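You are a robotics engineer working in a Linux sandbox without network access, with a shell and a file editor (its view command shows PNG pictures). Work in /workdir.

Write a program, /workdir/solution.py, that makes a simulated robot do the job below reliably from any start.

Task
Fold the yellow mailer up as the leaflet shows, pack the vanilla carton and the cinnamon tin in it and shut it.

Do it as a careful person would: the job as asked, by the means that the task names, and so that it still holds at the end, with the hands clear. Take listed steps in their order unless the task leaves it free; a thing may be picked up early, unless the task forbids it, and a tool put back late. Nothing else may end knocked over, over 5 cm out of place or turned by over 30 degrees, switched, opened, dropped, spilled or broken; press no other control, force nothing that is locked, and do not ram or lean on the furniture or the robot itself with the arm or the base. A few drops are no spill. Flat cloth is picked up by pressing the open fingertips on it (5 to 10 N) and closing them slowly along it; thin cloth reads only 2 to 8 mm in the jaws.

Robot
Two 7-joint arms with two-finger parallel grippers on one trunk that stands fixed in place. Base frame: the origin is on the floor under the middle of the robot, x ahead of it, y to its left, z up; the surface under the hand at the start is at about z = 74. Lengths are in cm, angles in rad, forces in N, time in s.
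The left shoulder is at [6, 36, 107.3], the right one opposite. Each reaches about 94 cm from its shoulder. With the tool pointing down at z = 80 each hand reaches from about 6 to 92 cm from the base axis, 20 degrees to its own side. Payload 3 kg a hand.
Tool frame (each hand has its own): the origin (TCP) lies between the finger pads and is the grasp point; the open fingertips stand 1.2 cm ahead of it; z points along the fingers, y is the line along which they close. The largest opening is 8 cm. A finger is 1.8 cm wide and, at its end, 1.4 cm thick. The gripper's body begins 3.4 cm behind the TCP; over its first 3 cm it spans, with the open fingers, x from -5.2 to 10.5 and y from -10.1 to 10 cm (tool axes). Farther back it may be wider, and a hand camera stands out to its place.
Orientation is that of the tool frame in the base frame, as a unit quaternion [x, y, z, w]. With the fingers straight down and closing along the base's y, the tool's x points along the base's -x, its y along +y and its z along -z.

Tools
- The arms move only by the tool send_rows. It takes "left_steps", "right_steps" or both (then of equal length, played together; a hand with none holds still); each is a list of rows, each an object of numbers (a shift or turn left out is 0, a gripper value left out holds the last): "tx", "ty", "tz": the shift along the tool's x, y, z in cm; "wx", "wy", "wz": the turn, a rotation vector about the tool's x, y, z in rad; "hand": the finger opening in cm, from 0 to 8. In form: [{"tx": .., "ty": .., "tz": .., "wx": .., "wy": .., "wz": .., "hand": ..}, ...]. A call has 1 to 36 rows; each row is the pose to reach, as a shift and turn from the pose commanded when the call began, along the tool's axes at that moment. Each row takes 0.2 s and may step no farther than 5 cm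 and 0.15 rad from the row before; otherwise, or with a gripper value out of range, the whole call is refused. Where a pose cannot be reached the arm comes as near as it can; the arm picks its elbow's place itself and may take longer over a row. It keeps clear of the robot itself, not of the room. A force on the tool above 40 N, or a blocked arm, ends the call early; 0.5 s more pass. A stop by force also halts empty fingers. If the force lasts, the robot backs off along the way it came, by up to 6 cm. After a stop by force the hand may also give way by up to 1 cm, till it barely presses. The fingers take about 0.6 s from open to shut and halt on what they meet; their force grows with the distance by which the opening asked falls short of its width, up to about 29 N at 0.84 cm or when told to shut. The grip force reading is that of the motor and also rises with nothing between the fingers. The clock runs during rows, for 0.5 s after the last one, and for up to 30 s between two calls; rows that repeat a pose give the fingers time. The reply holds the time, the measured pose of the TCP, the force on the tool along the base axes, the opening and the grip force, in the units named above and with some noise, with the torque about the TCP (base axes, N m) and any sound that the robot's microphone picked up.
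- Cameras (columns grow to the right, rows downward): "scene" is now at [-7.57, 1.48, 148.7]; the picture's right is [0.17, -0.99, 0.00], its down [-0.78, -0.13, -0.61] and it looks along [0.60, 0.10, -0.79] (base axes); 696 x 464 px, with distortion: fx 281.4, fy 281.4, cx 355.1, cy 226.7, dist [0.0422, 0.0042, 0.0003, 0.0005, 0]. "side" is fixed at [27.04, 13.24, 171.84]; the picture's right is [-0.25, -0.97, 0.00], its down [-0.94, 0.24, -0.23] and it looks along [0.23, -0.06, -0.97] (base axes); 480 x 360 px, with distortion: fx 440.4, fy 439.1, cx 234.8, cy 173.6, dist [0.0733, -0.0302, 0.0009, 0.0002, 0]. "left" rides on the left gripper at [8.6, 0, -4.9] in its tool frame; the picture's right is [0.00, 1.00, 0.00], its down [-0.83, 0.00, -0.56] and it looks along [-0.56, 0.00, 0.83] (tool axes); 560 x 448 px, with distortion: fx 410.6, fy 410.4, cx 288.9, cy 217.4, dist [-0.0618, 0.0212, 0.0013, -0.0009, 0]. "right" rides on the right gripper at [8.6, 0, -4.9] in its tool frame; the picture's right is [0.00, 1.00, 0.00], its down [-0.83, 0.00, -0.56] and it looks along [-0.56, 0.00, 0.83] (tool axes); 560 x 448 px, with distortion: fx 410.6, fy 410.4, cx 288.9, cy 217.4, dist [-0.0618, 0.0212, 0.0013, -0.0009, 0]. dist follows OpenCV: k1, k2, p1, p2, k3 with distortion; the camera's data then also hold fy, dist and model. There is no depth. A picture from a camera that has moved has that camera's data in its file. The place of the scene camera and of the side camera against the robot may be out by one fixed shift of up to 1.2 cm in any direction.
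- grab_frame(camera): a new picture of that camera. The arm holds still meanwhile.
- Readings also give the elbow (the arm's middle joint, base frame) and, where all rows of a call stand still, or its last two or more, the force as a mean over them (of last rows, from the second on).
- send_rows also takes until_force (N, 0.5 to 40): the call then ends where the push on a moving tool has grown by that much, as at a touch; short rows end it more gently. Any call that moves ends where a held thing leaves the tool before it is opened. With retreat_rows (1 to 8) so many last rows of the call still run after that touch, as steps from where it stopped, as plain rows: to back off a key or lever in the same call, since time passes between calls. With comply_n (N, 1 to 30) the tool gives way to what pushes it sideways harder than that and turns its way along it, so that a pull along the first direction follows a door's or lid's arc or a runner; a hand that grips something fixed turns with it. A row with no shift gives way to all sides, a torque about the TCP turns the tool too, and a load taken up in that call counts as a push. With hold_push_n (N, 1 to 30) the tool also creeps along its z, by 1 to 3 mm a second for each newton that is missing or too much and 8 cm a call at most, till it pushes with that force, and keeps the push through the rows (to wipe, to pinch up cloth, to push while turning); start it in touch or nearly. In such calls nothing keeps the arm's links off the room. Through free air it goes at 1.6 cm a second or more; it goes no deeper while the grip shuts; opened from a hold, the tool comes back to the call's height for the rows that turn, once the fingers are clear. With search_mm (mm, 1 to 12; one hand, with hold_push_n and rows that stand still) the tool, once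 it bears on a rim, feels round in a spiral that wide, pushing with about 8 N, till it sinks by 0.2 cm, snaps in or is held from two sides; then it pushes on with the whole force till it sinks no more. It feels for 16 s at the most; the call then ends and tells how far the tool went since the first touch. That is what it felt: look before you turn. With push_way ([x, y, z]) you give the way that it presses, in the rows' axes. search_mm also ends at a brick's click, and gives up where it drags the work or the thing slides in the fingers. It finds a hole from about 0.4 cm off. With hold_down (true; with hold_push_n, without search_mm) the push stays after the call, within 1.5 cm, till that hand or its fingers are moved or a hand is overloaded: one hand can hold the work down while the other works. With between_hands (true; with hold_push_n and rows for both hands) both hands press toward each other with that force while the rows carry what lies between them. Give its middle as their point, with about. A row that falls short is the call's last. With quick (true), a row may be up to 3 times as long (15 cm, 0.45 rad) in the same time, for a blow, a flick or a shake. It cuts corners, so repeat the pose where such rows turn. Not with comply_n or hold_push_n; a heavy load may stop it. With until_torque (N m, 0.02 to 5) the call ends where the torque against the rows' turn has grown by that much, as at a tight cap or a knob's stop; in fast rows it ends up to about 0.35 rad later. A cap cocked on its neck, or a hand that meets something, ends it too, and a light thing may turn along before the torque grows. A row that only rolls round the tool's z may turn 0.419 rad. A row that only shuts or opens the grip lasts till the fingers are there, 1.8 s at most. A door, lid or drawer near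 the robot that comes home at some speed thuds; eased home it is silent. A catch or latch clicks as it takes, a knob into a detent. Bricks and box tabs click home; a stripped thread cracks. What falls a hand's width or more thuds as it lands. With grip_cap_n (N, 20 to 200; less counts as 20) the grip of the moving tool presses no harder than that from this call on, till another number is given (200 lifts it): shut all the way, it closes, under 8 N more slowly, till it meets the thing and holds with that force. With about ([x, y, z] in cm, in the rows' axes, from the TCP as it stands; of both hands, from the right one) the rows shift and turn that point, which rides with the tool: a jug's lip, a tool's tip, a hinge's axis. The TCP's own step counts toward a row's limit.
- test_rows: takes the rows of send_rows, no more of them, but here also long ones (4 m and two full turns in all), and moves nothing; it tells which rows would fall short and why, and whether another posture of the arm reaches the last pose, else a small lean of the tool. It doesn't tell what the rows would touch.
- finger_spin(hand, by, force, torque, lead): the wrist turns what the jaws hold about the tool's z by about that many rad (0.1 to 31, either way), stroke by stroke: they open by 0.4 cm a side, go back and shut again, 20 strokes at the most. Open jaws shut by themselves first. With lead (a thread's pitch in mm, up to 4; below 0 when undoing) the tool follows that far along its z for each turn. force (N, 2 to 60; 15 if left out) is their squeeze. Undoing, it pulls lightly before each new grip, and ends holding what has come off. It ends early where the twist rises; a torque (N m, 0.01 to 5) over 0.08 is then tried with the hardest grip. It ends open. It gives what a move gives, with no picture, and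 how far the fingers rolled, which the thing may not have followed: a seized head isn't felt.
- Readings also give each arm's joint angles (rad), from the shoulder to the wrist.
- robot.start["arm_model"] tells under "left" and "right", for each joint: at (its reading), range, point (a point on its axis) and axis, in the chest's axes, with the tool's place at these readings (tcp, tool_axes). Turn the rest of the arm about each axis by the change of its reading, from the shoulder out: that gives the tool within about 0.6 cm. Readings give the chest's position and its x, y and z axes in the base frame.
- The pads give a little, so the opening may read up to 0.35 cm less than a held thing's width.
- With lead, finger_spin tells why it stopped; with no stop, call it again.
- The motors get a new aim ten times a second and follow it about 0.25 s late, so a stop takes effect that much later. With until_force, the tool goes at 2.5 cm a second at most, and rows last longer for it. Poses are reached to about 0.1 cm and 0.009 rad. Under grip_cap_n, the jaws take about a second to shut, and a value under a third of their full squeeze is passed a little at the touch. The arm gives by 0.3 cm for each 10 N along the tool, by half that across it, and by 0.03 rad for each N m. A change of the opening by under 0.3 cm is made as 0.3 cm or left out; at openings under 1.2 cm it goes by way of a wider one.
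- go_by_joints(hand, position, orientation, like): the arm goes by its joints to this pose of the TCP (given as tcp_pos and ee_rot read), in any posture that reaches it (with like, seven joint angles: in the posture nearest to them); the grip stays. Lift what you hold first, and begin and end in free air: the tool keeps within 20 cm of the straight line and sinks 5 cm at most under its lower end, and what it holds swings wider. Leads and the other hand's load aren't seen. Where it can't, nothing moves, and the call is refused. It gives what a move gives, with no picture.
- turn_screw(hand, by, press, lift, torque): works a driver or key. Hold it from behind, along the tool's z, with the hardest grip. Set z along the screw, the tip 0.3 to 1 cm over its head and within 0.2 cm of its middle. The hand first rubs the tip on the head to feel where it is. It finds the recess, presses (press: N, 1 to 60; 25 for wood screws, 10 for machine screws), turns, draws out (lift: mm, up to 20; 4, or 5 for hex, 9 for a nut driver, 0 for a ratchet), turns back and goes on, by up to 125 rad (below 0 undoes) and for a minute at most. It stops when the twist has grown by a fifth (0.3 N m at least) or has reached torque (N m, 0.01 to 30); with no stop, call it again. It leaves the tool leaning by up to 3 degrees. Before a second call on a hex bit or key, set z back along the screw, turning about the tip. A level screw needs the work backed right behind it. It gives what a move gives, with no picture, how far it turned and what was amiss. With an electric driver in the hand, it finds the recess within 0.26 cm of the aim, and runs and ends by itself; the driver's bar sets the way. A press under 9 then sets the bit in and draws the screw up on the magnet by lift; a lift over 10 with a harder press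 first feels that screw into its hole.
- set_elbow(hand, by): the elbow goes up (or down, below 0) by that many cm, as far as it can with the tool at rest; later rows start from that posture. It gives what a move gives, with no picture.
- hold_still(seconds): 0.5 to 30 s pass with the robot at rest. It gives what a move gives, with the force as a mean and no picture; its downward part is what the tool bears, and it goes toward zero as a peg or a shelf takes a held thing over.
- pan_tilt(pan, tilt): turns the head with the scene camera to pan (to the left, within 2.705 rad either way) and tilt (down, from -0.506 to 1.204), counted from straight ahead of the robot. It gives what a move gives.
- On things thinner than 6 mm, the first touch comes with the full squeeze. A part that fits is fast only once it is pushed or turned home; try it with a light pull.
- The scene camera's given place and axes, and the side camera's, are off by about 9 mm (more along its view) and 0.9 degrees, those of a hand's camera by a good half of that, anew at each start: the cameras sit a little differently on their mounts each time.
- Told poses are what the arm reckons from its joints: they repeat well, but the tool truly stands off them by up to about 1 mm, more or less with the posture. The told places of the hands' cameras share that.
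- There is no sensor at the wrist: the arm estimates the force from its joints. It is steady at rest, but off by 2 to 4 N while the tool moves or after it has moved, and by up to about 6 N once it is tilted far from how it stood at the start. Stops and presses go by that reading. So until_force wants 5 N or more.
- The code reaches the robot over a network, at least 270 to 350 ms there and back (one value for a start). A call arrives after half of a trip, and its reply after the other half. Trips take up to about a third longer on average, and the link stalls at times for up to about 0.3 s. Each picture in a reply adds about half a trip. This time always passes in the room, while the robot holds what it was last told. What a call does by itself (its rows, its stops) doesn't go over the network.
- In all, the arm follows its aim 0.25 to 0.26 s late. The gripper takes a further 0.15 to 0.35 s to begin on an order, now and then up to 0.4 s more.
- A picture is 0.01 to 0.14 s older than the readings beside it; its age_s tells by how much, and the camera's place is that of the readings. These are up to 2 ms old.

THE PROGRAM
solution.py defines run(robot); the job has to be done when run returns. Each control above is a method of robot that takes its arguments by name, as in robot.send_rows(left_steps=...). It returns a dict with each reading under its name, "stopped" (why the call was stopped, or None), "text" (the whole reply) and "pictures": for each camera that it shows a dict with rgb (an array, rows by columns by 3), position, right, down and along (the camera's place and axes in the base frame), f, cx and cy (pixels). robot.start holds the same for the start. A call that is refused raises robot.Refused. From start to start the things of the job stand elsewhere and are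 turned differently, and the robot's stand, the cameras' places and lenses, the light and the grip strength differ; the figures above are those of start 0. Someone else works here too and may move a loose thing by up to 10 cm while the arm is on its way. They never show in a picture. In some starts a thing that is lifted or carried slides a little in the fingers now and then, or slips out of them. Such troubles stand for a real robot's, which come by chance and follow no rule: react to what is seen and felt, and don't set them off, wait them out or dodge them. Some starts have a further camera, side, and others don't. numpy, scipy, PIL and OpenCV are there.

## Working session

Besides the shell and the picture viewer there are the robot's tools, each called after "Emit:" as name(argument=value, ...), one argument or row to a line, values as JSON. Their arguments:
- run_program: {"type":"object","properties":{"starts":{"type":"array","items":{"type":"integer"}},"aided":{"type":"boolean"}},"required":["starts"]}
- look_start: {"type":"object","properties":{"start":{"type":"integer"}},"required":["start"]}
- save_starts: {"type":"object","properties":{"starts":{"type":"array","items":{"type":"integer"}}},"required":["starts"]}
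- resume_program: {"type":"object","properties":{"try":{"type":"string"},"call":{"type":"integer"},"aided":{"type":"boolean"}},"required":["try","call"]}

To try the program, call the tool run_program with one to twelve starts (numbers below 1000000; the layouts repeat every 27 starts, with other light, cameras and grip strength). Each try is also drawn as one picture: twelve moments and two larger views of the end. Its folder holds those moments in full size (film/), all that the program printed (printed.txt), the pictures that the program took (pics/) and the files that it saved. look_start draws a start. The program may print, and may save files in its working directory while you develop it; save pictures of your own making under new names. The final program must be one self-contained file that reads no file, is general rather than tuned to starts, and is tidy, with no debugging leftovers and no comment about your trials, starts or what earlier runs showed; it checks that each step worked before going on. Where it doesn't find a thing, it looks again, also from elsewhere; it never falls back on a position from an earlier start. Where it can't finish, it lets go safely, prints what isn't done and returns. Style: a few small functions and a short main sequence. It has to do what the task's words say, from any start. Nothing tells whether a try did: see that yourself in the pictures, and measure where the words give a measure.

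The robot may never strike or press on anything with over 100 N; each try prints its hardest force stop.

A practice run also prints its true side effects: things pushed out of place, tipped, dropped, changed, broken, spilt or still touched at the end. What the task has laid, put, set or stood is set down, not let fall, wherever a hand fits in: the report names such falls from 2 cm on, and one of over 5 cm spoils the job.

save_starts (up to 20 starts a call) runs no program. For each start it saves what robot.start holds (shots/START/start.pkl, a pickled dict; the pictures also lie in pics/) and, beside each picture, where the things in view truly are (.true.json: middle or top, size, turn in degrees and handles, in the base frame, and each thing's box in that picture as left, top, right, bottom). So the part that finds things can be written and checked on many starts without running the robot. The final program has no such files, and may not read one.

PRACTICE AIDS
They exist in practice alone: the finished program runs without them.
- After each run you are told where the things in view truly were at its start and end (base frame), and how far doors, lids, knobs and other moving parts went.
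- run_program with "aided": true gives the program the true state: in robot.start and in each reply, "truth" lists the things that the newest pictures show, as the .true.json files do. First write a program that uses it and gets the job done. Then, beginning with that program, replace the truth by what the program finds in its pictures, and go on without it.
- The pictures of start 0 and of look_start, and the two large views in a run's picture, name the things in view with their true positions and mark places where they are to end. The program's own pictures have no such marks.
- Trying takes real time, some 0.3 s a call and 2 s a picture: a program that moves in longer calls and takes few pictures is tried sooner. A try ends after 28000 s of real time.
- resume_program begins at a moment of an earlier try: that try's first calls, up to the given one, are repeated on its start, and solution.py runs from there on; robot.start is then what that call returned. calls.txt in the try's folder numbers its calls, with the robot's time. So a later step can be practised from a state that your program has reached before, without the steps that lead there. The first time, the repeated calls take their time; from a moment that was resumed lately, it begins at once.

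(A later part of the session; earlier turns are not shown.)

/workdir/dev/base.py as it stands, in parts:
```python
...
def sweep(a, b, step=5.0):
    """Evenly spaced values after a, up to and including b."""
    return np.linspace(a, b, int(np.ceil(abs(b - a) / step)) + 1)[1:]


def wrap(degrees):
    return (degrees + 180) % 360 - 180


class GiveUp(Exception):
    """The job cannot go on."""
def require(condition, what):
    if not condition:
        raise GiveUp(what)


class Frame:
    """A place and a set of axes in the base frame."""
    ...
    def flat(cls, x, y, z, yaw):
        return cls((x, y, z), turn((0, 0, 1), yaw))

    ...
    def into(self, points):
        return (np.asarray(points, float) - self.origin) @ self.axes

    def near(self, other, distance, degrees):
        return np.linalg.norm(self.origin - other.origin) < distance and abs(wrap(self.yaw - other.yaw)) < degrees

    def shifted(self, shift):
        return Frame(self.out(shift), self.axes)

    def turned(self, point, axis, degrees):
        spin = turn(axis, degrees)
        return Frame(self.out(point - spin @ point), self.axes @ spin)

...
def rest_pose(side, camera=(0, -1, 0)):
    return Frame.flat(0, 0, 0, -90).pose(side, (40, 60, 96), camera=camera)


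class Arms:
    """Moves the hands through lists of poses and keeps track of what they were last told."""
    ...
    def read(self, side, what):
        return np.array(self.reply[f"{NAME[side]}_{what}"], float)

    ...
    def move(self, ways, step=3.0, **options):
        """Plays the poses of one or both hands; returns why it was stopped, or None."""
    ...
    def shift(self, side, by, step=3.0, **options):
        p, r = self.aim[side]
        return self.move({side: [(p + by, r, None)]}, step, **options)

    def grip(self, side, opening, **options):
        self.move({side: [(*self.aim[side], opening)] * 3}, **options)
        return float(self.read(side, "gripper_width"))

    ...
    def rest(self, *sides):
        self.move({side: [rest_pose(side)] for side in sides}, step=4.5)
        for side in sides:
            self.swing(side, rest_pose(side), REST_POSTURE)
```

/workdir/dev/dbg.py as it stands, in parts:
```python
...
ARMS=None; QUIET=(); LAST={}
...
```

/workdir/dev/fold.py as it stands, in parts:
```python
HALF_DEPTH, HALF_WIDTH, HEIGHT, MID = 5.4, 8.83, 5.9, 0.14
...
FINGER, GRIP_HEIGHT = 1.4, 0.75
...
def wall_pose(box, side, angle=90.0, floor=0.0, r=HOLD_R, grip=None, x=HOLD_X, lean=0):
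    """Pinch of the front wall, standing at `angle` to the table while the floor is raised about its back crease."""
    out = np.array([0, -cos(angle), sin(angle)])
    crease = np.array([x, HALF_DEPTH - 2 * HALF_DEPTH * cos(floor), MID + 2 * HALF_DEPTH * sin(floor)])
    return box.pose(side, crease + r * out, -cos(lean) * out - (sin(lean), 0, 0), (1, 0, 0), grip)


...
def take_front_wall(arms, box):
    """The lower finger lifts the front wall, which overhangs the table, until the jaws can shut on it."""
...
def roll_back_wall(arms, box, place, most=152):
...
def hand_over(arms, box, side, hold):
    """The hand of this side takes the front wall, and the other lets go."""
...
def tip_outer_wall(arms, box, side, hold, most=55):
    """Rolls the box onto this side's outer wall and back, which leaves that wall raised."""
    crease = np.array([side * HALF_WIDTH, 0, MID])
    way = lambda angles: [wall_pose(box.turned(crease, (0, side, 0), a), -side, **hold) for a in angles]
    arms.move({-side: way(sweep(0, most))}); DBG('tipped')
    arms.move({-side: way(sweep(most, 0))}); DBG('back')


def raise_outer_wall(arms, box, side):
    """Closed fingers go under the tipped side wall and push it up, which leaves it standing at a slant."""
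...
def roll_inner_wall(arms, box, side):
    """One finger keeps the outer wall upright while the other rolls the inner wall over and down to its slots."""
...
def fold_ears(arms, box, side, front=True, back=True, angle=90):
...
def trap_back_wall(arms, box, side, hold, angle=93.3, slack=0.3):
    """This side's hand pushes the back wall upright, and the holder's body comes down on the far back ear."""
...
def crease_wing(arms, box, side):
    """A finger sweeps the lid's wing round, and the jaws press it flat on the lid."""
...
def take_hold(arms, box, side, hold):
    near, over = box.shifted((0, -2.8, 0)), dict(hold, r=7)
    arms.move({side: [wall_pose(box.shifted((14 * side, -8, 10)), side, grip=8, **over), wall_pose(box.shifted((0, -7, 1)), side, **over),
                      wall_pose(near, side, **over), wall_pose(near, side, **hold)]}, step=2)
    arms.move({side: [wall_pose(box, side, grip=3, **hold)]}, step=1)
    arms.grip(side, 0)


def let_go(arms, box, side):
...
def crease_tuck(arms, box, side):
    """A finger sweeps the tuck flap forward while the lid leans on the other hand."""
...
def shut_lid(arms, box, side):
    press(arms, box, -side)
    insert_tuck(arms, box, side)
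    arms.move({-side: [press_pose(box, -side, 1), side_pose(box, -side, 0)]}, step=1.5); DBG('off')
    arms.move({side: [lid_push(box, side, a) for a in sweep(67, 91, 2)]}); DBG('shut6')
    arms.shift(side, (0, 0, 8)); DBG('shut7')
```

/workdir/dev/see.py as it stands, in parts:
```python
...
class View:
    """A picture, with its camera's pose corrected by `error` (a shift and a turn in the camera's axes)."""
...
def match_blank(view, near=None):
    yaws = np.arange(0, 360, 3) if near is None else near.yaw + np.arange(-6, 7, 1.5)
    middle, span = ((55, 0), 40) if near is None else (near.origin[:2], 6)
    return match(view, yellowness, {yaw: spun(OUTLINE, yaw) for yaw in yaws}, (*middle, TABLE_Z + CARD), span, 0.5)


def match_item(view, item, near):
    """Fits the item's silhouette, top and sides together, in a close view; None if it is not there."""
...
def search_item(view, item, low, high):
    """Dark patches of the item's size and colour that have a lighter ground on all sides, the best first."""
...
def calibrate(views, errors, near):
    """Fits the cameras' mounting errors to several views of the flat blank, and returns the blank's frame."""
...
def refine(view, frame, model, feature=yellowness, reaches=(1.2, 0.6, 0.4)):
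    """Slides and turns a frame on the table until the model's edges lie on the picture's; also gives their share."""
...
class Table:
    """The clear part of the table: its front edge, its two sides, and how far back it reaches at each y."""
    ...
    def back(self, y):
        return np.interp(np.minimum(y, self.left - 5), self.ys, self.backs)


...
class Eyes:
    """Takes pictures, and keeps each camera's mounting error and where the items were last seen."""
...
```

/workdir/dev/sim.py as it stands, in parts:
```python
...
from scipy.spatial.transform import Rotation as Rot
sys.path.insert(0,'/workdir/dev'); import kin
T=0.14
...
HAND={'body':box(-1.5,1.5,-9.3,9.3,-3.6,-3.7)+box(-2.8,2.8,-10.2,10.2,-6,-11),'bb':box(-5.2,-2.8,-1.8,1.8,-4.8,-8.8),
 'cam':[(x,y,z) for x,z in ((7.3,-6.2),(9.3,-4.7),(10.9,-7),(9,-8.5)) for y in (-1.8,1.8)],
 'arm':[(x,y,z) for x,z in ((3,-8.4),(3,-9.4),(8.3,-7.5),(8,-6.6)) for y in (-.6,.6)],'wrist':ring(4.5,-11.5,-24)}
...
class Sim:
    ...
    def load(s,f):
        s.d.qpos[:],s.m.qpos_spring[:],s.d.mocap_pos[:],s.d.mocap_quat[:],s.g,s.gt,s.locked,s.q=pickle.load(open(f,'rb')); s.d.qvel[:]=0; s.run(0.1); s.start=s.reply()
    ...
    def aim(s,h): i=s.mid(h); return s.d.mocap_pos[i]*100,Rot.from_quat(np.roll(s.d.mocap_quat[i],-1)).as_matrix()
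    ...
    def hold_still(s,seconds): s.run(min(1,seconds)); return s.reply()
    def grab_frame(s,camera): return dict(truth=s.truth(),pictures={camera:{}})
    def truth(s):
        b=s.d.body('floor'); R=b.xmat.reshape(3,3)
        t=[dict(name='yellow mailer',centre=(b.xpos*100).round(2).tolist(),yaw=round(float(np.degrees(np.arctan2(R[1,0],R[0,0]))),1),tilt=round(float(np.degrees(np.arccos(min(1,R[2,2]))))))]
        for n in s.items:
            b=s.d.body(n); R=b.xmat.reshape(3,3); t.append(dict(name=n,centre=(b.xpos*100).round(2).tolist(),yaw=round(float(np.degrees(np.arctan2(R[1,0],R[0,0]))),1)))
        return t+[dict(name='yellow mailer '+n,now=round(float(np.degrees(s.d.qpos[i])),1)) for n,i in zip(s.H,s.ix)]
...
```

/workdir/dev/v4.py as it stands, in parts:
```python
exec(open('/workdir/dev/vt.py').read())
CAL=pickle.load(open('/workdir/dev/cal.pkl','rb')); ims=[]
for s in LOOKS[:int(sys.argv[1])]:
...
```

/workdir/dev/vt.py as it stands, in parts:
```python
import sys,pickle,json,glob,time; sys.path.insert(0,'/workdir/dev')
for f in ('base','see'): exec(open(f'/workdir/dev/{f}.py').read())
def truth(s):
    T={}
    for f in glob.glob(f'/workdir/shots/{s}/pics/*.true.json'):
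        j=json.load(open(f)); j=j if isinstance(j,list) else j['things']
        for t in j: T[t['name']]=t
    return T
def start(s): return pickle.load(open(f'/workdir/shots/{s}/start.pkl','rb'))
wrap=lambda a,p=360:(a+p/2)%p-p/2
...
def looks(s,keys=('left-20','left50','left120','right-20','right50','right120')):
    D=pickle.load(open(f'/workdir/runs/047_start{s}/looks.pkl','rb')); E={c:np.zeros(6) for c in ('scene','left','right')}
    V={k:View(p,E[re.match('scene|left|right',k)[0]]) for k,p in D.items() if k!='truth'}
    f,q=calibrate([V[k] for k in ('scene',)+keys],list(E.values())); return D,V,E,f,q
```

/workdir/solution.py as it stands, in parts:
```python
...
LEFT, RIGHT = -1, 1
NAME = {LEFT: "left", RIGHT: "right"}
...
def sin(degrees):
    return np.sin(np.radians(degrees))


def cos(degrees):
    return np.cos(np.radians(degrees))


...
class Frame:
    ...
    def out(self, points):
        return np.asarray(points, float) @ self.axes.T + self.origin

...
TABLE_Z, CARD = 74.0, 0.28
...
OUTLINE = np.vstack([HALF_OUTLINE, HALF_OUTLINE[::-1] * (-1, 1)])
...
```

```bash
cd /workdir; cat > dev/prep.py <<'E'
HUB = np.array([0, 4.2, 0])
HAND_CORNERS = np.array([(x, y * s, z) for s in (-1, 1) for x, y, z in (
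    (2.8, 10.2, -6), (-2.8, 10.2, -6), (10.9, 1.8, -7), (9.3, 1.8, -4.7), (-5.2, 1.8, -4.8), (0, 5.4, 1.2))])
CORNERS = {"front": (13.47, -5.55), "rear": (13.47, 5.55), "wing": (7.27, 21.72)}


def clearance(table, pose):
    """How far a hand stays from the things behind and to the right of the table's clear part."""
    x, y, z = (HAND_CORNERS @ pose[1].T + pose[0]).T
    return min((y - table.right).min(), (table.back(y) + (z - TABLE_Z) / 4 - x).min())


def outward(side, pose):
    """How far the hand's camera is turned from facing the robot toward the hand's own side."""
    return np.degrees(np.arctan2(-side * pose[1][1, 0], -pose[1][0, 0]))


def look_pose(side, target, azimuth, distance):
    """The hand's camera looks at the target from the robot's side, or from `azimuth` farther outward."""
    way = np.array([sin(azimuth), -cos(azimuth), 0])
    tip = way * (0.56 * distance - 8.6) + (0, 0, 0.83 * distance - 6.1)
    return Frame.flat(*target[:2], TABLE_Z, -90).pose(side, tip, camera=way, grip=8)


def look_from(arms, eyes, side, *where):
    arms.move({side: [look_pose(side, *where)]}, step=4.5)
    return eyes.look(side)


def survey(arms, eyes):
    """Looks at the blank from several places to learn how the cameras sit, and measures the table."""
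    for _ in range(3):
        views = [eyes.look()]
        rough = match_blank(views[0])[1]
        middle = np.minimum(rough.out(HUB), (60, 20, TABLE_Z))
        for side in NAME:
            for across, azimuth, distance in ((6, 0, 45), (-6, 0, 32), (-2, 120, 40)):
                views.append(look_from(arms, eyes, side, middle + (0, across * side, 0), azimuth, distance))
            arms.rest(side)
        quality = calibrate(views, list(eyes.errors.values()), rough)[1]
        print('calibration', round(quality, 2))  # DEV
        if quality > 0.5:
            return Table(views[0])
    raise GiveUp("the mailer was not found")


def find_blank(eyes):
    for _ in range(3):
        view = eyes.look()
        blank, share = refine(view, match_blank(view)[1], BLANK_RIM)
        if share > 0.5:
            return blank
    raise GiveUp("the flat mailer was lost from sight")


def item_guesses(view, table, item):
    return search_item(view, item, np.array([table.front + 1, table.right + 1]), np.array([table.front + 46, table.left - 2]))


def find_item(arms, eyes, table, item, keep_off=None):
    """Takes a close look at likely patches, from the head's view and then from the hand's, till one is the item."""
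    last = eyes.seen.get(item)
    for across in (None, -20, -40, -60):
        view = eyes.look() if across is None else look_from(arms, eyes, item.side, (table.front + 20, table.left + across), 0, 50)
        guesses = sorted(item_guesses(view, table, item), key=lambda p: last is None or np.linalg.norm(p - last) > 3)
        for guess in guesses[:4]:
            crowded = keep_off is not None and np.linalg.norm(guess - keep_off.origin) < 24
            for azimuth in (0, 60):
                close = look_from(arms, eyes, item.side, guess, azimuth, 40 if crowded else 25)
                if place := match_item(close, item, guess):
                    eyes.seen[item] = place.origin
                    return place
        arms.rest(item.side)
    raise GiveUp(f"the {item.name} was not found")


def item_pose(place, lift=0.0, grip=None, tilt=0.0, lean=0.0):
    """Grip across an item that lies at `place` with its length along that frame's y."""
    tips = np.array([0, -0.5, GRIP_HEIGHT + lift])
    return place.turned(tips, (0, 1, 0), tilt).turned(tips, (1, 0, 0), lean).pose(RIGHT, tips, camera=(0, -1, 0), grip=grip)


def choose_grip(table, item, place):
    """The plainest grip that keeps the hand off the things around: the item's frame, the lean, and the spin to it."""
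    grips = []
    for spin, twist, lean in product((0, 180, 90, 270)[:4 if item is TIN else 2], (0, -20, 20), (0, -28)):
        frame = place.turned(np.zeros(3), (0, 0, 1), spin + twist)
        pose = item_pose(frame, lean=lean)
        if -65 < outward(item.side, pose) < 150 and not (spin % 180 and twist):
            awkward = abs(twist) + abs(lean) + spin % 180
            grips.append((100 * min(clearance(table, pose), 0) - awkward - abs(outward(item.side, pose)) / 50, frame, lean, awkward))
    return max(grips, key=lambda grip: grip[0])[1:]


def holds(arms, item):
    return arms.read(item.side, "gripper_width") > 1.2


def pick(arms, item, frame, lean=0.0):
    arms.move({item.side: [item_pose(frame, 13, 8, lean=lean), item_pose(frame, 1.6, lean=lean)]})
    if not arms.move({item.side: [item_pose(frame, lean=lean)]}, step=0.4, until_force=8):
        arms.grip(item.side, 0, grip_cap_n=20)
    print('   pick', item.name, frame.yaw.round(), lean, arms.read(item.side, 'gripper_width'))  # DEV
    return holds(arms, item) and arms.read(item.side, "gripper_width") < item.size[1] + 0.8


def gap(blanks, places):
    """The distance from each place to the nearest of the blank's positions."""
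    outline = cv2.convexHull(np.float32(OUTLINE)) if len(blanks) > 1 else np.float32(OUTLINE)
    return np.min([[-cv2.pointPolygonTest(outline, tuple(point[:2]), True) for point in blank.into(places)]
                   for blank in blanks], 0)


def stowing_place(table, item):
    y = np.clip(lane(table) - 25 * item.side, table.right + 11.5, table.left - 5)
    return np.array([min(table.front + 33, table.back(y) - 5.5), y, TABLE_Z])


def stow(arms, eyes, table, item, path, keep_off=None):
    """Lays an item toward the back of the table, beside the lane and off the blank's path."""
    home = stowing_place(table, item)
    places = home + [(x, y, 0) for x in range(-28, 14, 2) for y in range(-22, 23, 2)]
    x, y, _ = places.T
    places = places[(x > table.front + 4) & (x < table.back(y) - 5) & (y > table.right + 11) & (y < table.left - 3)]
    cost = np.linalg.norm(places - home, axis=1) + 30 * (6.5 - gap(path, places)).clip(0)
    for other in eyes.seen.keys() - {item}:
        cost += 30 * (13 - np.linalg.norm(places - eyes.seen[other], axis=1)).clip(0)
    spot = Frame.flat(*places[cost.argmin()], -90)
    for _ in range(4):
        frame, lean, _ = choose_grip(table, item, find_item(arms, eyes, table, item, keep_off))
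        done = pick(arms, item, frame, lean)
        if done:
            halfway = Frame((frame.origin + spot.origin) / 2, spot.axes)
            arms.move({item.side: [item_pose(frame, 1.5, lean=lean), item_pose(Frame(halfway.origin, frame.axes), 1.5, lean=lean),
                                   item_pose(spot, 1.5, lean=lean)]})
            arms.move({item.side: [item_pose(spot, 0.05, lean=lean)]}, step=0.4, until_force=8)
            done = holds(arms, item)
        arms.grip(item.side, 8, grip_cap_n=200)
        arms.shift(item.side, (0, 0, 14))
        arms.rest(item.side)
        if done:
            eyes.seen[item] = spot.origin
            return
    raise GiveUp(f"the {item.name} could not be moved out of the way")


def where_is(arms, eyes, table, item):
    """The item's place as last seen, if the head's view still shows it there; else it is sought anew."""
    last = eyes.seen.get(item)
    if last is None or not any(np.linalg.norm(p - last) < 2.5 for p in item_guesses(eyes.look(), table, item)):
        find_item(arms, eyes, table, item)
        arms.rest(item.side)
    return eyes.seen[item]


def lane(table):
    return np.clip(0, table.left - 48, table.left - 27)


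def depth(table, width):
    """How far back the table is clear within this distance of the lane."""
    return table.back(lane(table) + np.arange(-width, width)).min()


def blank_path(table, blank, goal):
    """Frames that take the blank to where it has room to turn, turn it, and take it to its goal."""
    start, end = (np.r_[frame.out(HUB)[:2], wrap(frame.yaw + 90)] for frame in (blank, goal))
    middle = np.clip(depth(table, 15) - 26, table.front + 12, max(table.front + 12, 47)), lane(table)
    stops = [start, end] if abs(start[2]) < 25 else [start, np.r_[middle, start[2]], np.r_[middle, 0], end]
    path = [blank]
    for a, b in zip(stops, stops[1:]):
        for t in sweep(0, 1, 1 / max(1, np.linalg.norm((b - a) / (1.5, 1.5, 4)))):
            x, y, yaw = a + t * (b - a)
            path.append(Frame.flat(x, y, TABLE_Z, yaw - 90).shifted(-HUB))
    return path


def corner_pose(blank, flap, corner, camera, play=0.15, z=0.03):
    """Closed fingertips in a hollow corner of the blank's outline."""
    x, y = CORNERS[corner]
    half = (0.9, FINGER) if camera[0] else (FINGER, 0.9)
    return blank.pose(flap, (x + half[0] + play, y + np.sign(y) * (half[1] + play), z), camera=camera, grip=0)


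def choose_corners(table, path):
    """The two opposite corners, one for each hand, with which the hands can follow the path farthest."""
    def follow(side, corner):
        poses = takewhile(lambda pose: -30 < outward(side, pose) < 165 and clearance(table, pose) > 0,
                          (corner_pose(blank, *corner) for blank in path))
        poses = list(poses)
        return len(poses) - sum(abs(outward(side, pose) - 60) for pose in poses) / (200 * len(path)), corner, poses
    choices = []
    for far, flap, side, slant in product(("rear", "wing"), NAME, NAME, (1.1, 2.0)):
        best = {hand: max((follow(hand, (*corner, camera)) for camera in ((1, 0, 0), (-1, 0, 0), (0, 1, 0), (0, -1, 0))),
                          key=lambda way: way[0]) for hand, corner in ((side, (flap, far)), (-side, (-flap, "front")))}
        apart = [left[0] - right[0] for left, right in zip(best[LEFT][2], best[RIGHT][2])]
        count = len(list(takewhile(lambda d: abs(d[0]) < slant * d[1], apart)))
        choices.append((count > 3 or count == len(path), -slant, count, {hand: way[1] for hand, way in best.items()}))
    *_, count, corners = max(choices, key=lambda choice: choice[:3])
    return corners, path[:count]


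def slide_blank(arms, eyes, table, path):
    """Cages the blank between two fingertips and guides it along as much of the path as they can."""
    corners, path = choose_corners(table, path)
    require(len(path) > 1, "the flat mailer lies where the hands cannot turn it")
    print('   slide', corners, len(path))  # DEV

    def way(*stations):
        return {side: [corner_pose(blank, *corner, *how) for blank, *how in stations] for side, corner in corners.items()}
    for side, (above,) in way((path[0], 1.2, 13)).items():
        arms.move({side: [(rest_pose(side)[0], *above[1:]), above]}, step=4.5)
    arms.move(way((path[0], 1.2, 0.8)))
    if refine(eyes.look(), path[0], BLANK_RIM)[0].near(path[0], 0.8, 3):
        arms.move(way((path[0], 1.2)), step=0.2)
        arms.move(way((path[0],)), step=0.5); DBG('caged')
        arms.move(way(*[(blank,) for blank in path])); DBG('slid', path[-1])
        arms.move(way((path[-1], 0.8), (path[-1], 1.2, 1.5)), step=0.5)
    arms.move({side: [(p + (0, 0, 11), r, None), (rest_pose(side)[0], r, None)] for side, (p, r) in arms.aim.items()}, step=4.5)
    arms.rest(LEFT, RIGHT)


def bring_to_edge(arms, eyes, table):
    """Clears the items away and lays the blank so that its front wall overhangs the table's edge."""
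    goal = Frame.flat(table.front + HALF_DEPTH, lane(table), TABLE_Z, -90)
    for _ in range(14):
        places = {item: where_is(arms, eyes, table, item) for item in (TIN, CARTON)}
        blank = find_blank(eyes); DBG('blank', blank)
        there = blank.near(goal, 0.8, 2.5)
        path = [blank] if there else blank_path(table, blank, goal)
        in_way = [item for item, place in places.items() if gap(path, [place])[0] < np.hypot(*item.size) / 2 + 0.5
                  or there and np.linalg.norm(place - stowing_place(table, item)) > 3]
        if in_way:
            stow(arms, eyes, table, in_way[0], path)
        elif there:
            return blank
        else:
            slide_blank(arms, eyes, table, path)
    raise GiveUp("the flat mailer could not be brought to the table's edge")
E
cat > dev/kd.py <<'E'
"""Kinematic dry run with mocked vision: IK margins and clearances to the room."""
import sys,io,os,contextlib,json,glob,pickle; sys.path.insert(0,'/workdir/dev')
import sim,kin,numpy as np
for f in ('base','see','fold','prep','main'):
    if os.path.exists(f'/workdir/dev/{f}.py'): exec(open(f'/workdir/dev/{f}.py').read())
PTS=[]
for n,V in sim.HAND.items():
    V=np.array(V,float); PTS+=[a+(b-a)*t for i,a in enumerate(V) for b in V[:i] for t in (0,.25,.5,.75,1)] if n!='wrist' else [(4.5*np.cos(a),4.5*np.sin(a),z) for a in np.arange(8)*np.pi/4 for z in range(-12,-30,-3)]
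PTS=np.unique(np.round(np.array(PTS+[(0,0,1.2)],float)),axis=0)
def room(front,L):
    d=np.array([front+19,L-86.2,74])
    B={'drum':((0,0),5.6,5.6,11),'grater':((10,.5),6.7,8,10.1),'dish':((-10.5,.5),8.5,8.5,4.3),'column':((-9,-11.5),3,3,7.5),'gbase':((6,-18.5),12,22,4),'leaf2':((30,-18.5),8,40,27),'tray':((4.2,105.5),12,9,2)}
    return {k:(d+[c[0]-a/2,c[1]-b/2,0],d+[c[0]+a/2,c[1]+b/2,h]) for k,(c,a,b,h) in B.items()}
class K(sim.Sim):
    def __init__(s,table):
        s.physics=False; s.table=table; s.room=room(table.front,table.left); s.near={}; super().__init__()
    def reach(s,h,p,R,like=None):
        super().reach(h,p,R,like); P=PTS@R.T+p
        for k,(lo,hi) in s.room.items():
            d=np.maximum(lo-P,P-hi); d=(np.linalg.norm(d.clip(0),axis=1)+d.max(1).clip(None,0)).min()
            if d<1: s.near[k]=min(s.near.get(k,9),round(float(d),1))
        Q=P[(P[:,2]<102)&(s.table.back(P[:,1])<s.table.front+49)]
        if len(Q):
            d=(s.table.back(Q[:,1])+1+(Q[:,2]-74)/4-Q[:,0]).min()
            if d<1: s.near['leaflet']=min(s.near.get('leaflet',9),round(float(d),1))
        o='left' if h=='right' else 'right'; q,Q=s.aim(o)
        if np.linalg.norm(q-p)<30:
            d=np.linalg.norm(P[::3,None]-(PTS[::3]@Q.T+q)[None],axis=2).min()
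            if d<2: s.near['hands']=min(s.near.get('hands',9),round(float(d),1))
    def rep(s,lim=0.1):
        o={k:v for k,v in s.margin.items() if 'UN' in k or v[0]<lim}; o.update(s.near); s.margin={}; s.near={}; return o
def truth(s):
    T={}
    for f in glob.glob(f'/workdir/shots/{s}/pics/*.true.json'):
        j=json.load(open(f)); j=j if isinstance(j,list) else j['things']
        for t in j: T[t['name']]=t
    return T
def table_of(s):
    TB=pickle.load(open('/workdir/dev/tables.pkl','rb')); CAL=pickle.load(open('/workdir/dev/cal.pkl','rb')); n=[k for k in CAL if k%27==s]
    if n: t=Table(View(pickle.load(open(f'/workdir/runs/047_start{n[0]}/looks.pkl','rb'))['scene'],CAL[n[0]][0]['scene']))
    else: t=Table(View(pickle.load(open(f'/workdir/shots/{s}/start.pkl','rb'))['pictures']['scene'],np.zeros(6)))
    f,L=TB[s]; t.backs=(t.backs+f-t.front).clip(f+36); t.ys=t.ys+L-t.left; t.front,t.left,t.right=f,L,L-81; return t
def DBG(*a,**k): pass
E
cat > dev/k4.py <<'E'
exec(open('/workdir/dev/kd.py').read())
class E:
    def __init__(s): s.seen={}; s.errors={}
    def look(s,*a): return None
for st in map(int,sys.argv[1:]):
    T=truth(st); table=table_of(st); S=K(table); arms=Arms(S); eyes=E(); m=T['yellow mailer']; W={'b':Frame.flat(*m['centre'][:2],74,m['yaw'])}; log=[]
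    P={it:Frame.flat(*T[it.name]['centre'][:2],74,T[it.name]['yaw']-90) for it in (TIN,CARTON)}
    def find_item(arms,eyes,table,item,k=None):
        o=eyes.seen.setdefault(item,P[item].origin); look_from(arms,eyes,item.side,o,0,25); return Frame(o,P[item].axes)
    where_is=lambda a,e,t,i:e.seen.setdefault(i,P[i].origin); find_blank=lambda e:W['b']; refine=lambda v,f,m:(f,1); holds=lambda a,i:True
    if 'O' not in dir(): O=dict(stow=stow,slide=slide_blank,pick=pick)
    def pick(a,i,f,l=0): O['pick'](a,i,f,l); x=(wrap(f.yaw-P[i].yaw,)%180,l); log.append('(%d,%d)'%x if abs(x[0]-90)<89 or l else ''); return True
    def stow(a,e,t,i,p): O['stow'](a,e,t,i,p); P[i]=Frame.flat(0,0,0,-90); log.append('%s%s%s'%(i.name[0],(e.seen[i]-stowing_place(t,i))[:2].round().astype(int),S.rep() or ''))
    def slide_blank(a,e,t,p): O['slide'](a,e,t,p); c,q=choose_corners(t,p); W['b']=q[-1]; log.append('S%d/%d%s'%(len(q),len(p),S.rep() or ''))
    with contextlib.redirect_stdout(io.StringIO()):
        arms.rest(LEFT,RIGHT); S.rep()
        try: bring_to_edge(arms,eyes,table)
        except GiveUp as e: log.append(str(e))
    print(st,table.front,table.left,round(m['yaw']),*filter(None,log),flush=True)
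E
(python3 dev/k4.py $(seq 0 2 26) > /tmp/a.txt 2>&1 &  python3 dev/k4.py $(seq 1 2 26) > /tmp/b.txt 2>&1; wait); sort -n /tmp/a.txt /tmp/b.txt | cut -c1-330
```

```text
0 28.5 51.7 -48 (90,-28) c[2 0] S24/24 v[0 0]
1 33.5 26.7 -63 v[0 0] S18/18 c[0 0]
2 33.5 31.7 108 v[0 0] S28/52{'right': (0.07, 4)} S21/26 S5/5 c[0 0]
3 38.5 31.7 -170 v[0 0] S25/29 S4/4 c[0 0]
4 33.5 26.7 -140 v[0 0] S28/28 (20,-28) c[0 0]
5 43.5 46.7 -97 S10/10 (0,-28) c[0 0]{'right UNREACH': [76.6, -22.8, 89.9], 'leaflet': -0.8} v[0 0]
6 33.5 41.7 97 v[0 0] S33/56{'right': (0.09, 4), 'left': (0.05, 7), 'leaflet': 0.4} S21/25 S4/4 c[0 0]{'right': (0.0, 7)}
7 38.5 41.7 -120 v[0 0] S18/18 c[0 0]{'leaflet': -2.4, 'grater': -0.8}
8 38.5 26.7 -69 v[0 0] S15/15 (20,0) c[0 0]
9 38.5 41.7 -173 c[0 0] S29/33 S4/4 v[0 0]
10 43.5 46.7 -136 c[10  0]{'right UNREACH': [86.0, -22.8, 90.0]} S22/22 c[0 0]{'right': (0.0, 2), 'right UNREACH': [60.0, -40.0, 97.2]} v[0 0]
11 33.5 36.7 111 S27/51 S21/26 S5/5 v[0 0]
12 43.5 36.7 -82 S8/8 c[0 0] v[0 0]
13 43.5 36.7 134 S18/41 S21/25 S4/4 c[0 0] v[0 0]
14 33.5 36.7 -59 S14/14 c[0 0] v[0 0]
15 33.5 31.7 -16 v[2 2] S26/31{'leaflet': 0.5} S5/5 c[0 0]
16 33.5 36.7 23 c[0 0] S11/35 S21/26 S5/5
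17 38.5 41.7 -115 S14/14 v[0 0]
18 33.5 41.7 -22 c[0 0] S30/30 v[0 0]
19 38.5 36.7 50 v[0 0] S26/49 S21/25 S4/4 (0,-28) c[0 0]{'grater': 0.4, 'drum': 0.6, 'leaflet': -3.8}
20 33.5 31.7 -81 c[ 0 -2] v[0 0] S8/8
21 33.5 36.7 -46 v[0 2] S23/23 c[0 0]
22 38.5 31.7 -86 v[0 0] S8/8
23 33.5 36.7 46 v[0 0] S22/46 S20/26{'leaflet': 0.7} S5/5 (0,-28) c[0 0]{'right': (0.04, 4)}
24 33.5 26.7 -99 S13/13 c[0 0] v[0 0]
25 38.5 36.7 -160 c[ 0 -2] v[0 0] S27/27
26 38.5 36.7 16 c[0 0] S13/36 S21/25 S4/4 v[0 0]
```

```bash
cd /workdir; python3 - <<'E'
s=open('dev/prep.py').read()
old=s[s.index("def stow(arms"):s.index("def where_is")]
new='''def choose_spot(eyes, table, item, path, yaws, lean):
    """The free place nearest to the item's stowing place where the hand has room."""
    home = stowing_place(table, item)
    places = home + [(x, y, 0) for x in range(-28, 8, 2) for y in range(-22, 23, 2)]
    x, y, _ = places.T
    places = places[(x > table.front + 4) & (x < np.minimum(table.back(y) - 5, 80 + lean / 3)) & (y < table.left - 3)]
    costs = np.linalg.norm(places - home, axis=1) + 30 * (6.5 - gap(path, places)).clip(0)
    for other in eyes.seen.keys() - {item}:
        costs += 30 * (13 - np.linalg.norm(places - eyes.seen[other], axis=1)).clip(0)
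    spots = [(cost + yaw_cost, Frame.flat(*place, yaw)) for cost, place in zip(costs, places) for yaw_cost, yaw in enumerate(yaws)]
    return min(spots, key=lambda spot: spot[0] - 50 * min(clearance(table, item_pose(spot[1], lean=lean)), 0))[1]


def stow(arms, eyes, table, item, path, keep_off=None):
    """Lays an item toward the back of the table, beside the lane and off the blank's path."""
    for _ in range(4):
        frame, lean, _ = choose_grip(table, item, find_item(arms, eyes, table, item, keep_off))
        spot = choose_spot(eyes, table, item, path, (-90, frame.yaw) if lean else (-90,), lean)
        done = pick(arms, item, frame, lean)
        if done:
            inward = Frame(np.minimum(frame.origin, spot.origin) * (1, 0, 1) + np.maximum(frame.origin, spot.origin) * (0, 1, 0), frame.axes)
            way = [frame, inward, Frame(inward.origin, spot.axes), spot]
            arms.move({item.side: [item_pose(place, 2.5, lean=lean) for place in way]})
            arms.move({item.side: [item_pose(spot, 0.05, lean=lean)]}, step=0.4, until_force=8)
            done = holds(arms, item)
        arms.grip(item.side, 8, grip_cap_n=200)
        arms.shift(item.side, (0, 0, 12))
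        arms.rest(item.side)
        if done:
            eyes.seen[item] = spot.origin
            return
    raise GiveUp(f"the {item.name} could not be moved out of the way")


'''
s=s.replace(old,new).replace("abs(outward(item.side, pose)) / 50","abs(outward(item.side, pose) - 35) / 50")
open('dev/prep.py','w').write(s)
E
cat > dev/main.py <<'E'
def spot_in(box, item):
    return box.shifted((3.1 * item.side, 0.2, CARD))


def put_in(arms, box, item, frame):
    """Carries the held item over the side wall and sets it down on the floor of the box."""
    side, spot = item.side, spot_in(box, item)
    arms.move({side: [item_pose(frame, 8), item_pose(box.shifted((24 * side, -2, 0)), 8), item_pose(spot, 8)]})
    arms.move({side: [item_pose(spot, 3, tilt=-6 * side), item_pose(spot, 0.45, tilt=-6 * side)]}, step=0.7); DBG('lowered')
    width = arms.read(side, "gripper_width")
    arms.move({side: [item_pose(spot, 0.45, w, -6 * side) for w in sweep(width, width + 1, 0.4)] * 1}, grip_cap_n=200)
    arms.grip(side, width + 1)
    arms.move({side: [item_pose(spot, 3, tilt=-6 * side), item_pose(spot, 8), item_pose(box.shifted((20 * side, -6, 0)), 14)]})
    arms.rest(side); DBG('packed')


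def pack(arms, eyes, table, box, item):
    frame, lean, awkward = choose_grip(table, item, find_item(arms, eyes, table, item, box))
    require(pick(arms, item, frame), "no grip")
    put_in(arms, box, item, frame)


def carry(arms, side, hold, place):
    arms.move({side: [wall_pose(place, side, **hold)]}, step=1.5)


def work_places(table):
    """Where the box is tipped, and where the right hand has room beside it."""
    x = min(max(table.front + 11, 50), depth(table, 20) - 24)
    return Frame.flat(x, -2, TABLE_Z, -90), Frame.flat(x, max(-2, table.right + 40), TABLE_Z, -90)


def fold_tray(arms, eyes, table):
    blank = bring_to_edge(arms, eyes, table)
    middle, box = work_places(table)
    take_front_wall(arms, blank)
    roll_back_wall(arms, blank, box, 143)
    fold_ears(arms, box, RIGHT); DBG('ears')
    carry(arms, LEFT, {}, middle)
    tip_outer_wall(arms, middle, RIGHT, {})
    hold = dict(lean=20)
    hand_over(arms, middle, RIGHT, hold)
    arms.move({RIGHT: [wall_pose(middle, RIGHT, a, **hold) for a in sweep(90, 60)]})
    fold_ears(arms, middle, LEFT, front=False)
    arms.move({RIGHT: [wall_pose(middle, RIGHT, a, **hold) for a in sweep(60, 85)]}); DBG('ear')
    hold = dict(angle=85, x=7.4, r=1.4, lean=8)
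    hand_over(arms, middle, LEFT, hold)
    carry(arms, LEFT, hold, box)
    trap_back_wall(arms, box, RIGHT, hold)
    raise_outer_wall(arms, box, RIGHT)
    roll_inner_wall(arms, box, RIGHT)
    arms.move({LEFT: [wall_pose(box, LEFT, **dict(hold, angle=90))]}, step=0.2)
    carry(arms, LEFT, dict(hold, angle=90), middle)
    hold = dict(lean=20, x=5.5)
    hand_over(arms, middle, RIGHT, hold)
    fold_ears(arms, middle, LEFT, back=False)
    tip_outer_wall(arms, middle, LEFT, hold)
    raise_outer_wall(arms, middle, LEFT)
    roll_inner_wall(arms, middle, LEFT)
    carry(arms, RIGHT, hold, box)
    let_go(arms, box, RIGHT); DBG('tray')
    return box


def shut(arms, eyes, box):
    take_hold(arms, box, RIGHT, dict(x=5.5, lean=20, r=3))
    crease_wing(arms, box, LEFT)
    crease_tuck(arms, box, LEFT)
    let_go(arms, box, RIGHT)
    take_hold(arms, box, LEFT, dict(x=4, lean=-5, r=3))
    crease_wing(arms, box, RIGHT)
    let_go(arms, box, LEFT); DBG('wings')
    shut_lid(arms, box, LEFT)
    arms.rest(LEFT, RIGHT); DBG('shut')


def run(robot):
    arms, eyes = Arms(robot), Eyes(robot)
    global ARMS; ARMS = arms  # DEV
    try:
        arms.rest(LEFT, RIGHT)
        table = survey(arms, eyes); SAVE('table', table)
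        box = fold_tray(arms, eyes, table)
        for item in (CARTON, TIN):
            pack(arms, eyes, table, box, item)
        shut(arms, eyes, box)
    except GiveUp as reason:
        print("Not done:", reason)
E
cat > dev/k5.py <<'E'
exec(open('/workdir/dev/kd.py').read())
class E:
    def __init__(s): s.seen={}; s.errors={}
    def look(s,*a): return None
def DBG(tag,*a):
    r=S.rep()
    if r: log.append(f'{tag}{r}'.replace("'",'').replace(' ',''))
for st in map(int,sys.argv[1:]):
    table=table_of(st); S=K(table); arms=Arms(S); eyes=E(); log=[]
    for it in (TIN,CARTON):
        p=stowing_place(table,it); h=np.array([it.size[1]/2,it.size[0]/2,0]); S.room[it.name[:3]]=(p-h,p+h+[0,0,1.7])
    bring_to_edge=lambda a,e,t:Frame.flat(t.front+HALF_DEPTH,lane(t),74,-90); holds=lambda a,i:True
    def find_item(arms,eyes,table,item,k=None):
        o=stowing_place(table,item); look_from(arms,eyes,item.side,o,0,25); S.room.pop(item.name[:3]); return Frame.flat(*o,-90)
    with contextlib.redirect_stdout(io.StringIO()):
        arms.rest(LEFT,RIGHT); S.rep()
        box=fold_tray(arms,eyes,table)
        for item in (CARTON, TIN): pack(arms, eyes, table, box, item)
        shut(arms,eyes,box)
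    print(st,table.front,table.left,'lane',lane(table).round(),box.origin[:2].round(),*log,flush=True)
E
(python3 dev/k5.py 0 1 6 8 > /tmp/a.txt 2>&1 &  python3 dev/k5.py 5 13 22 19 > /tmp/b.txt 2>&1; wait); sort -n /tmp/a.txt /tmp/b.txt | cut -c1-900
```

```text
                               ~~~~^^^^^^^^^^^^^^^^^^^^^^^^^^^^^^
                               ~~~~^^^^^^^^^^^^^^^^^^^^^^^^^^^^^^
    for item in (CARTON, TIN): pack(arms, eyes, table, box, item)
    for item in (CARTON, TIN): pack(arms, eyes, table, box, item)
  File "/workdir/dev/k5.py", line 18, in <module>
  File "/workdir/dev/k5.py", line 18, in <module>
  File "<string>", line 19, in pack
  File "<string>", line 19, in pack
  File "<string>", line 49, in require
  File "<string>", line 49, in require
GiveUp: no grip
GiveUp: no grip
Traceback (most recent call last):
Traceback (most recent call last):
```

```bash
cd /workdir; sed -i 's/holds=lambda a,i:True$/holds=lambda a,i:True; require=lambda *a:0/' dev/k5.py
(python3 dev/k5.py 0 1 6 8 > /tmp/a.txt 2>&1 &  python3 dev/k5.py 5 13 22 19 > /tmp/b.txt 2>&1; wait); sort -n /tmp/a.txt /tmp/b.txt | cut -c1-900
```

```text
0 28.5 51.7 lane 4.0 [47. 11.] pinned{left:(0.05,4)} under{left:(0.07,4)} ear2{right:(0.06,2)} ear3{right:(0.07,2)} ear0{drum:0.1,grater:-0.7,cin:0.8} ear3{drum:-1.0} ears{drum:0.2} left{grater:-0.0} raised{drum:-0.0} slant{drum:0.5} behind{drum:0.5} 135{hands:1.0} 170{hands:0.2} 180{hands:1.6} pressed{hands:1.9} out{hands:1.9} 135{hands:1.1} 170{hands:0.2} 180{hands:1.2} pressed{hands:1.9} out{hands:1.9} wing0{left:(0.08,4)} wing2{right:(0.06,2)} wing3{right:(0.06,2)} wing4{right:(0.06,2)} wings{left:(0.09,4)} press{right:(0.0,2)} off{right:(0.01,2)}
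1 33.5 26.7 lane -0.0 [50. -2.] ear0{van:0.6} behind{cin:0.9} left{cin:0.3} 135{hands:1.0} 170{hands:0.2} 180{hands:1.6} pressed{hands:1.9} out{hands:1.9} 135{hands:1.1} 170{hands:0.2} 180{hands:1.2} pressed{hands:1.9} out{hands:1.9}
5 43.5 46.7 lane 0.0 [54.  6.] ear0{drum:-1.1} ear3{drum:-0.3} behind{grater:0.7} left{drum:0.8,grater:0.9} 135{hands:1.0} 170{hands:0.2} 180{hands:1.6} pressed{hands:1.9} out{hands:1.9} 135{hands:1.1} 170{hands:0.2} 180{hands:1.2} pressed{hands:1.9} out{hands:1.9} press{right:(0.06,2)} off{right:(0.07,2)}
6 33.5 41.7 lane 0.0 [46.  1.] ear0{drum:-0.7,grater:0.6} ear3{drum:-0.7} behind{grater:0.7} left{grater:-0.0} 135{hands:1.0} 170{hands:0.2} 180{hands:1.6} pressed{hands:1.9} out{hands:1.9} 135{hands:1.1} 170{hands:0.2} 180{hands:1.2} pressed{hands:1.9} out{hands:1.9} tray{right:(0.04,4)} wing0{right:(0.05,4)} wing0{right:(0.04,4)}
8 38.5 26.7 lane -0.0 [50. -2.] 135{hands:1.0} 170{hands:0.2} 180{hands:1.6} pressed{hands:1.9} out{hands:1.9} 135{hands:1.1} 170{hands:0.2} 180{hands:1.2} pressed{hands:1.9} out{hands:1.9}
13 43.5 36.7 lane 0.0 [54. -2.] ear0{drum:0.9} 135{hands:1.0} 170{hands:0.2} 180{hands:1.6} pressed{hands:1.9} out{hands:1.9} 135{hands:1.1} 170{hands:0.2} 180{hands:1.2} pressed{hands:1.9} out{hands:1.9}
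19 38.5 36.7 lane 0.0 [50. -2.] ear0{drum:0.9} behind{cin:0.8} 135{hands:1.0} 170{hands:0.2} 180{hands:1.6} pressed{hands:1.9} out{hands:1.9} 135{hands:1.1} 170{hands:0.2} 180{hands:1.2} pressed{hands:1.9} out{hands:1.9}
22 38.5 31.7 lane 0.0 [50. -2.] 135{hands:1.0} 170{hands:0.2} 180{hands:1.6} pressed{hands:1.9} out{hands:1.9} 135{hands:1.1} 170{hands:0.2} 180{hands:1.2} pressed{hands:1.9} out{hands:1.9}
```

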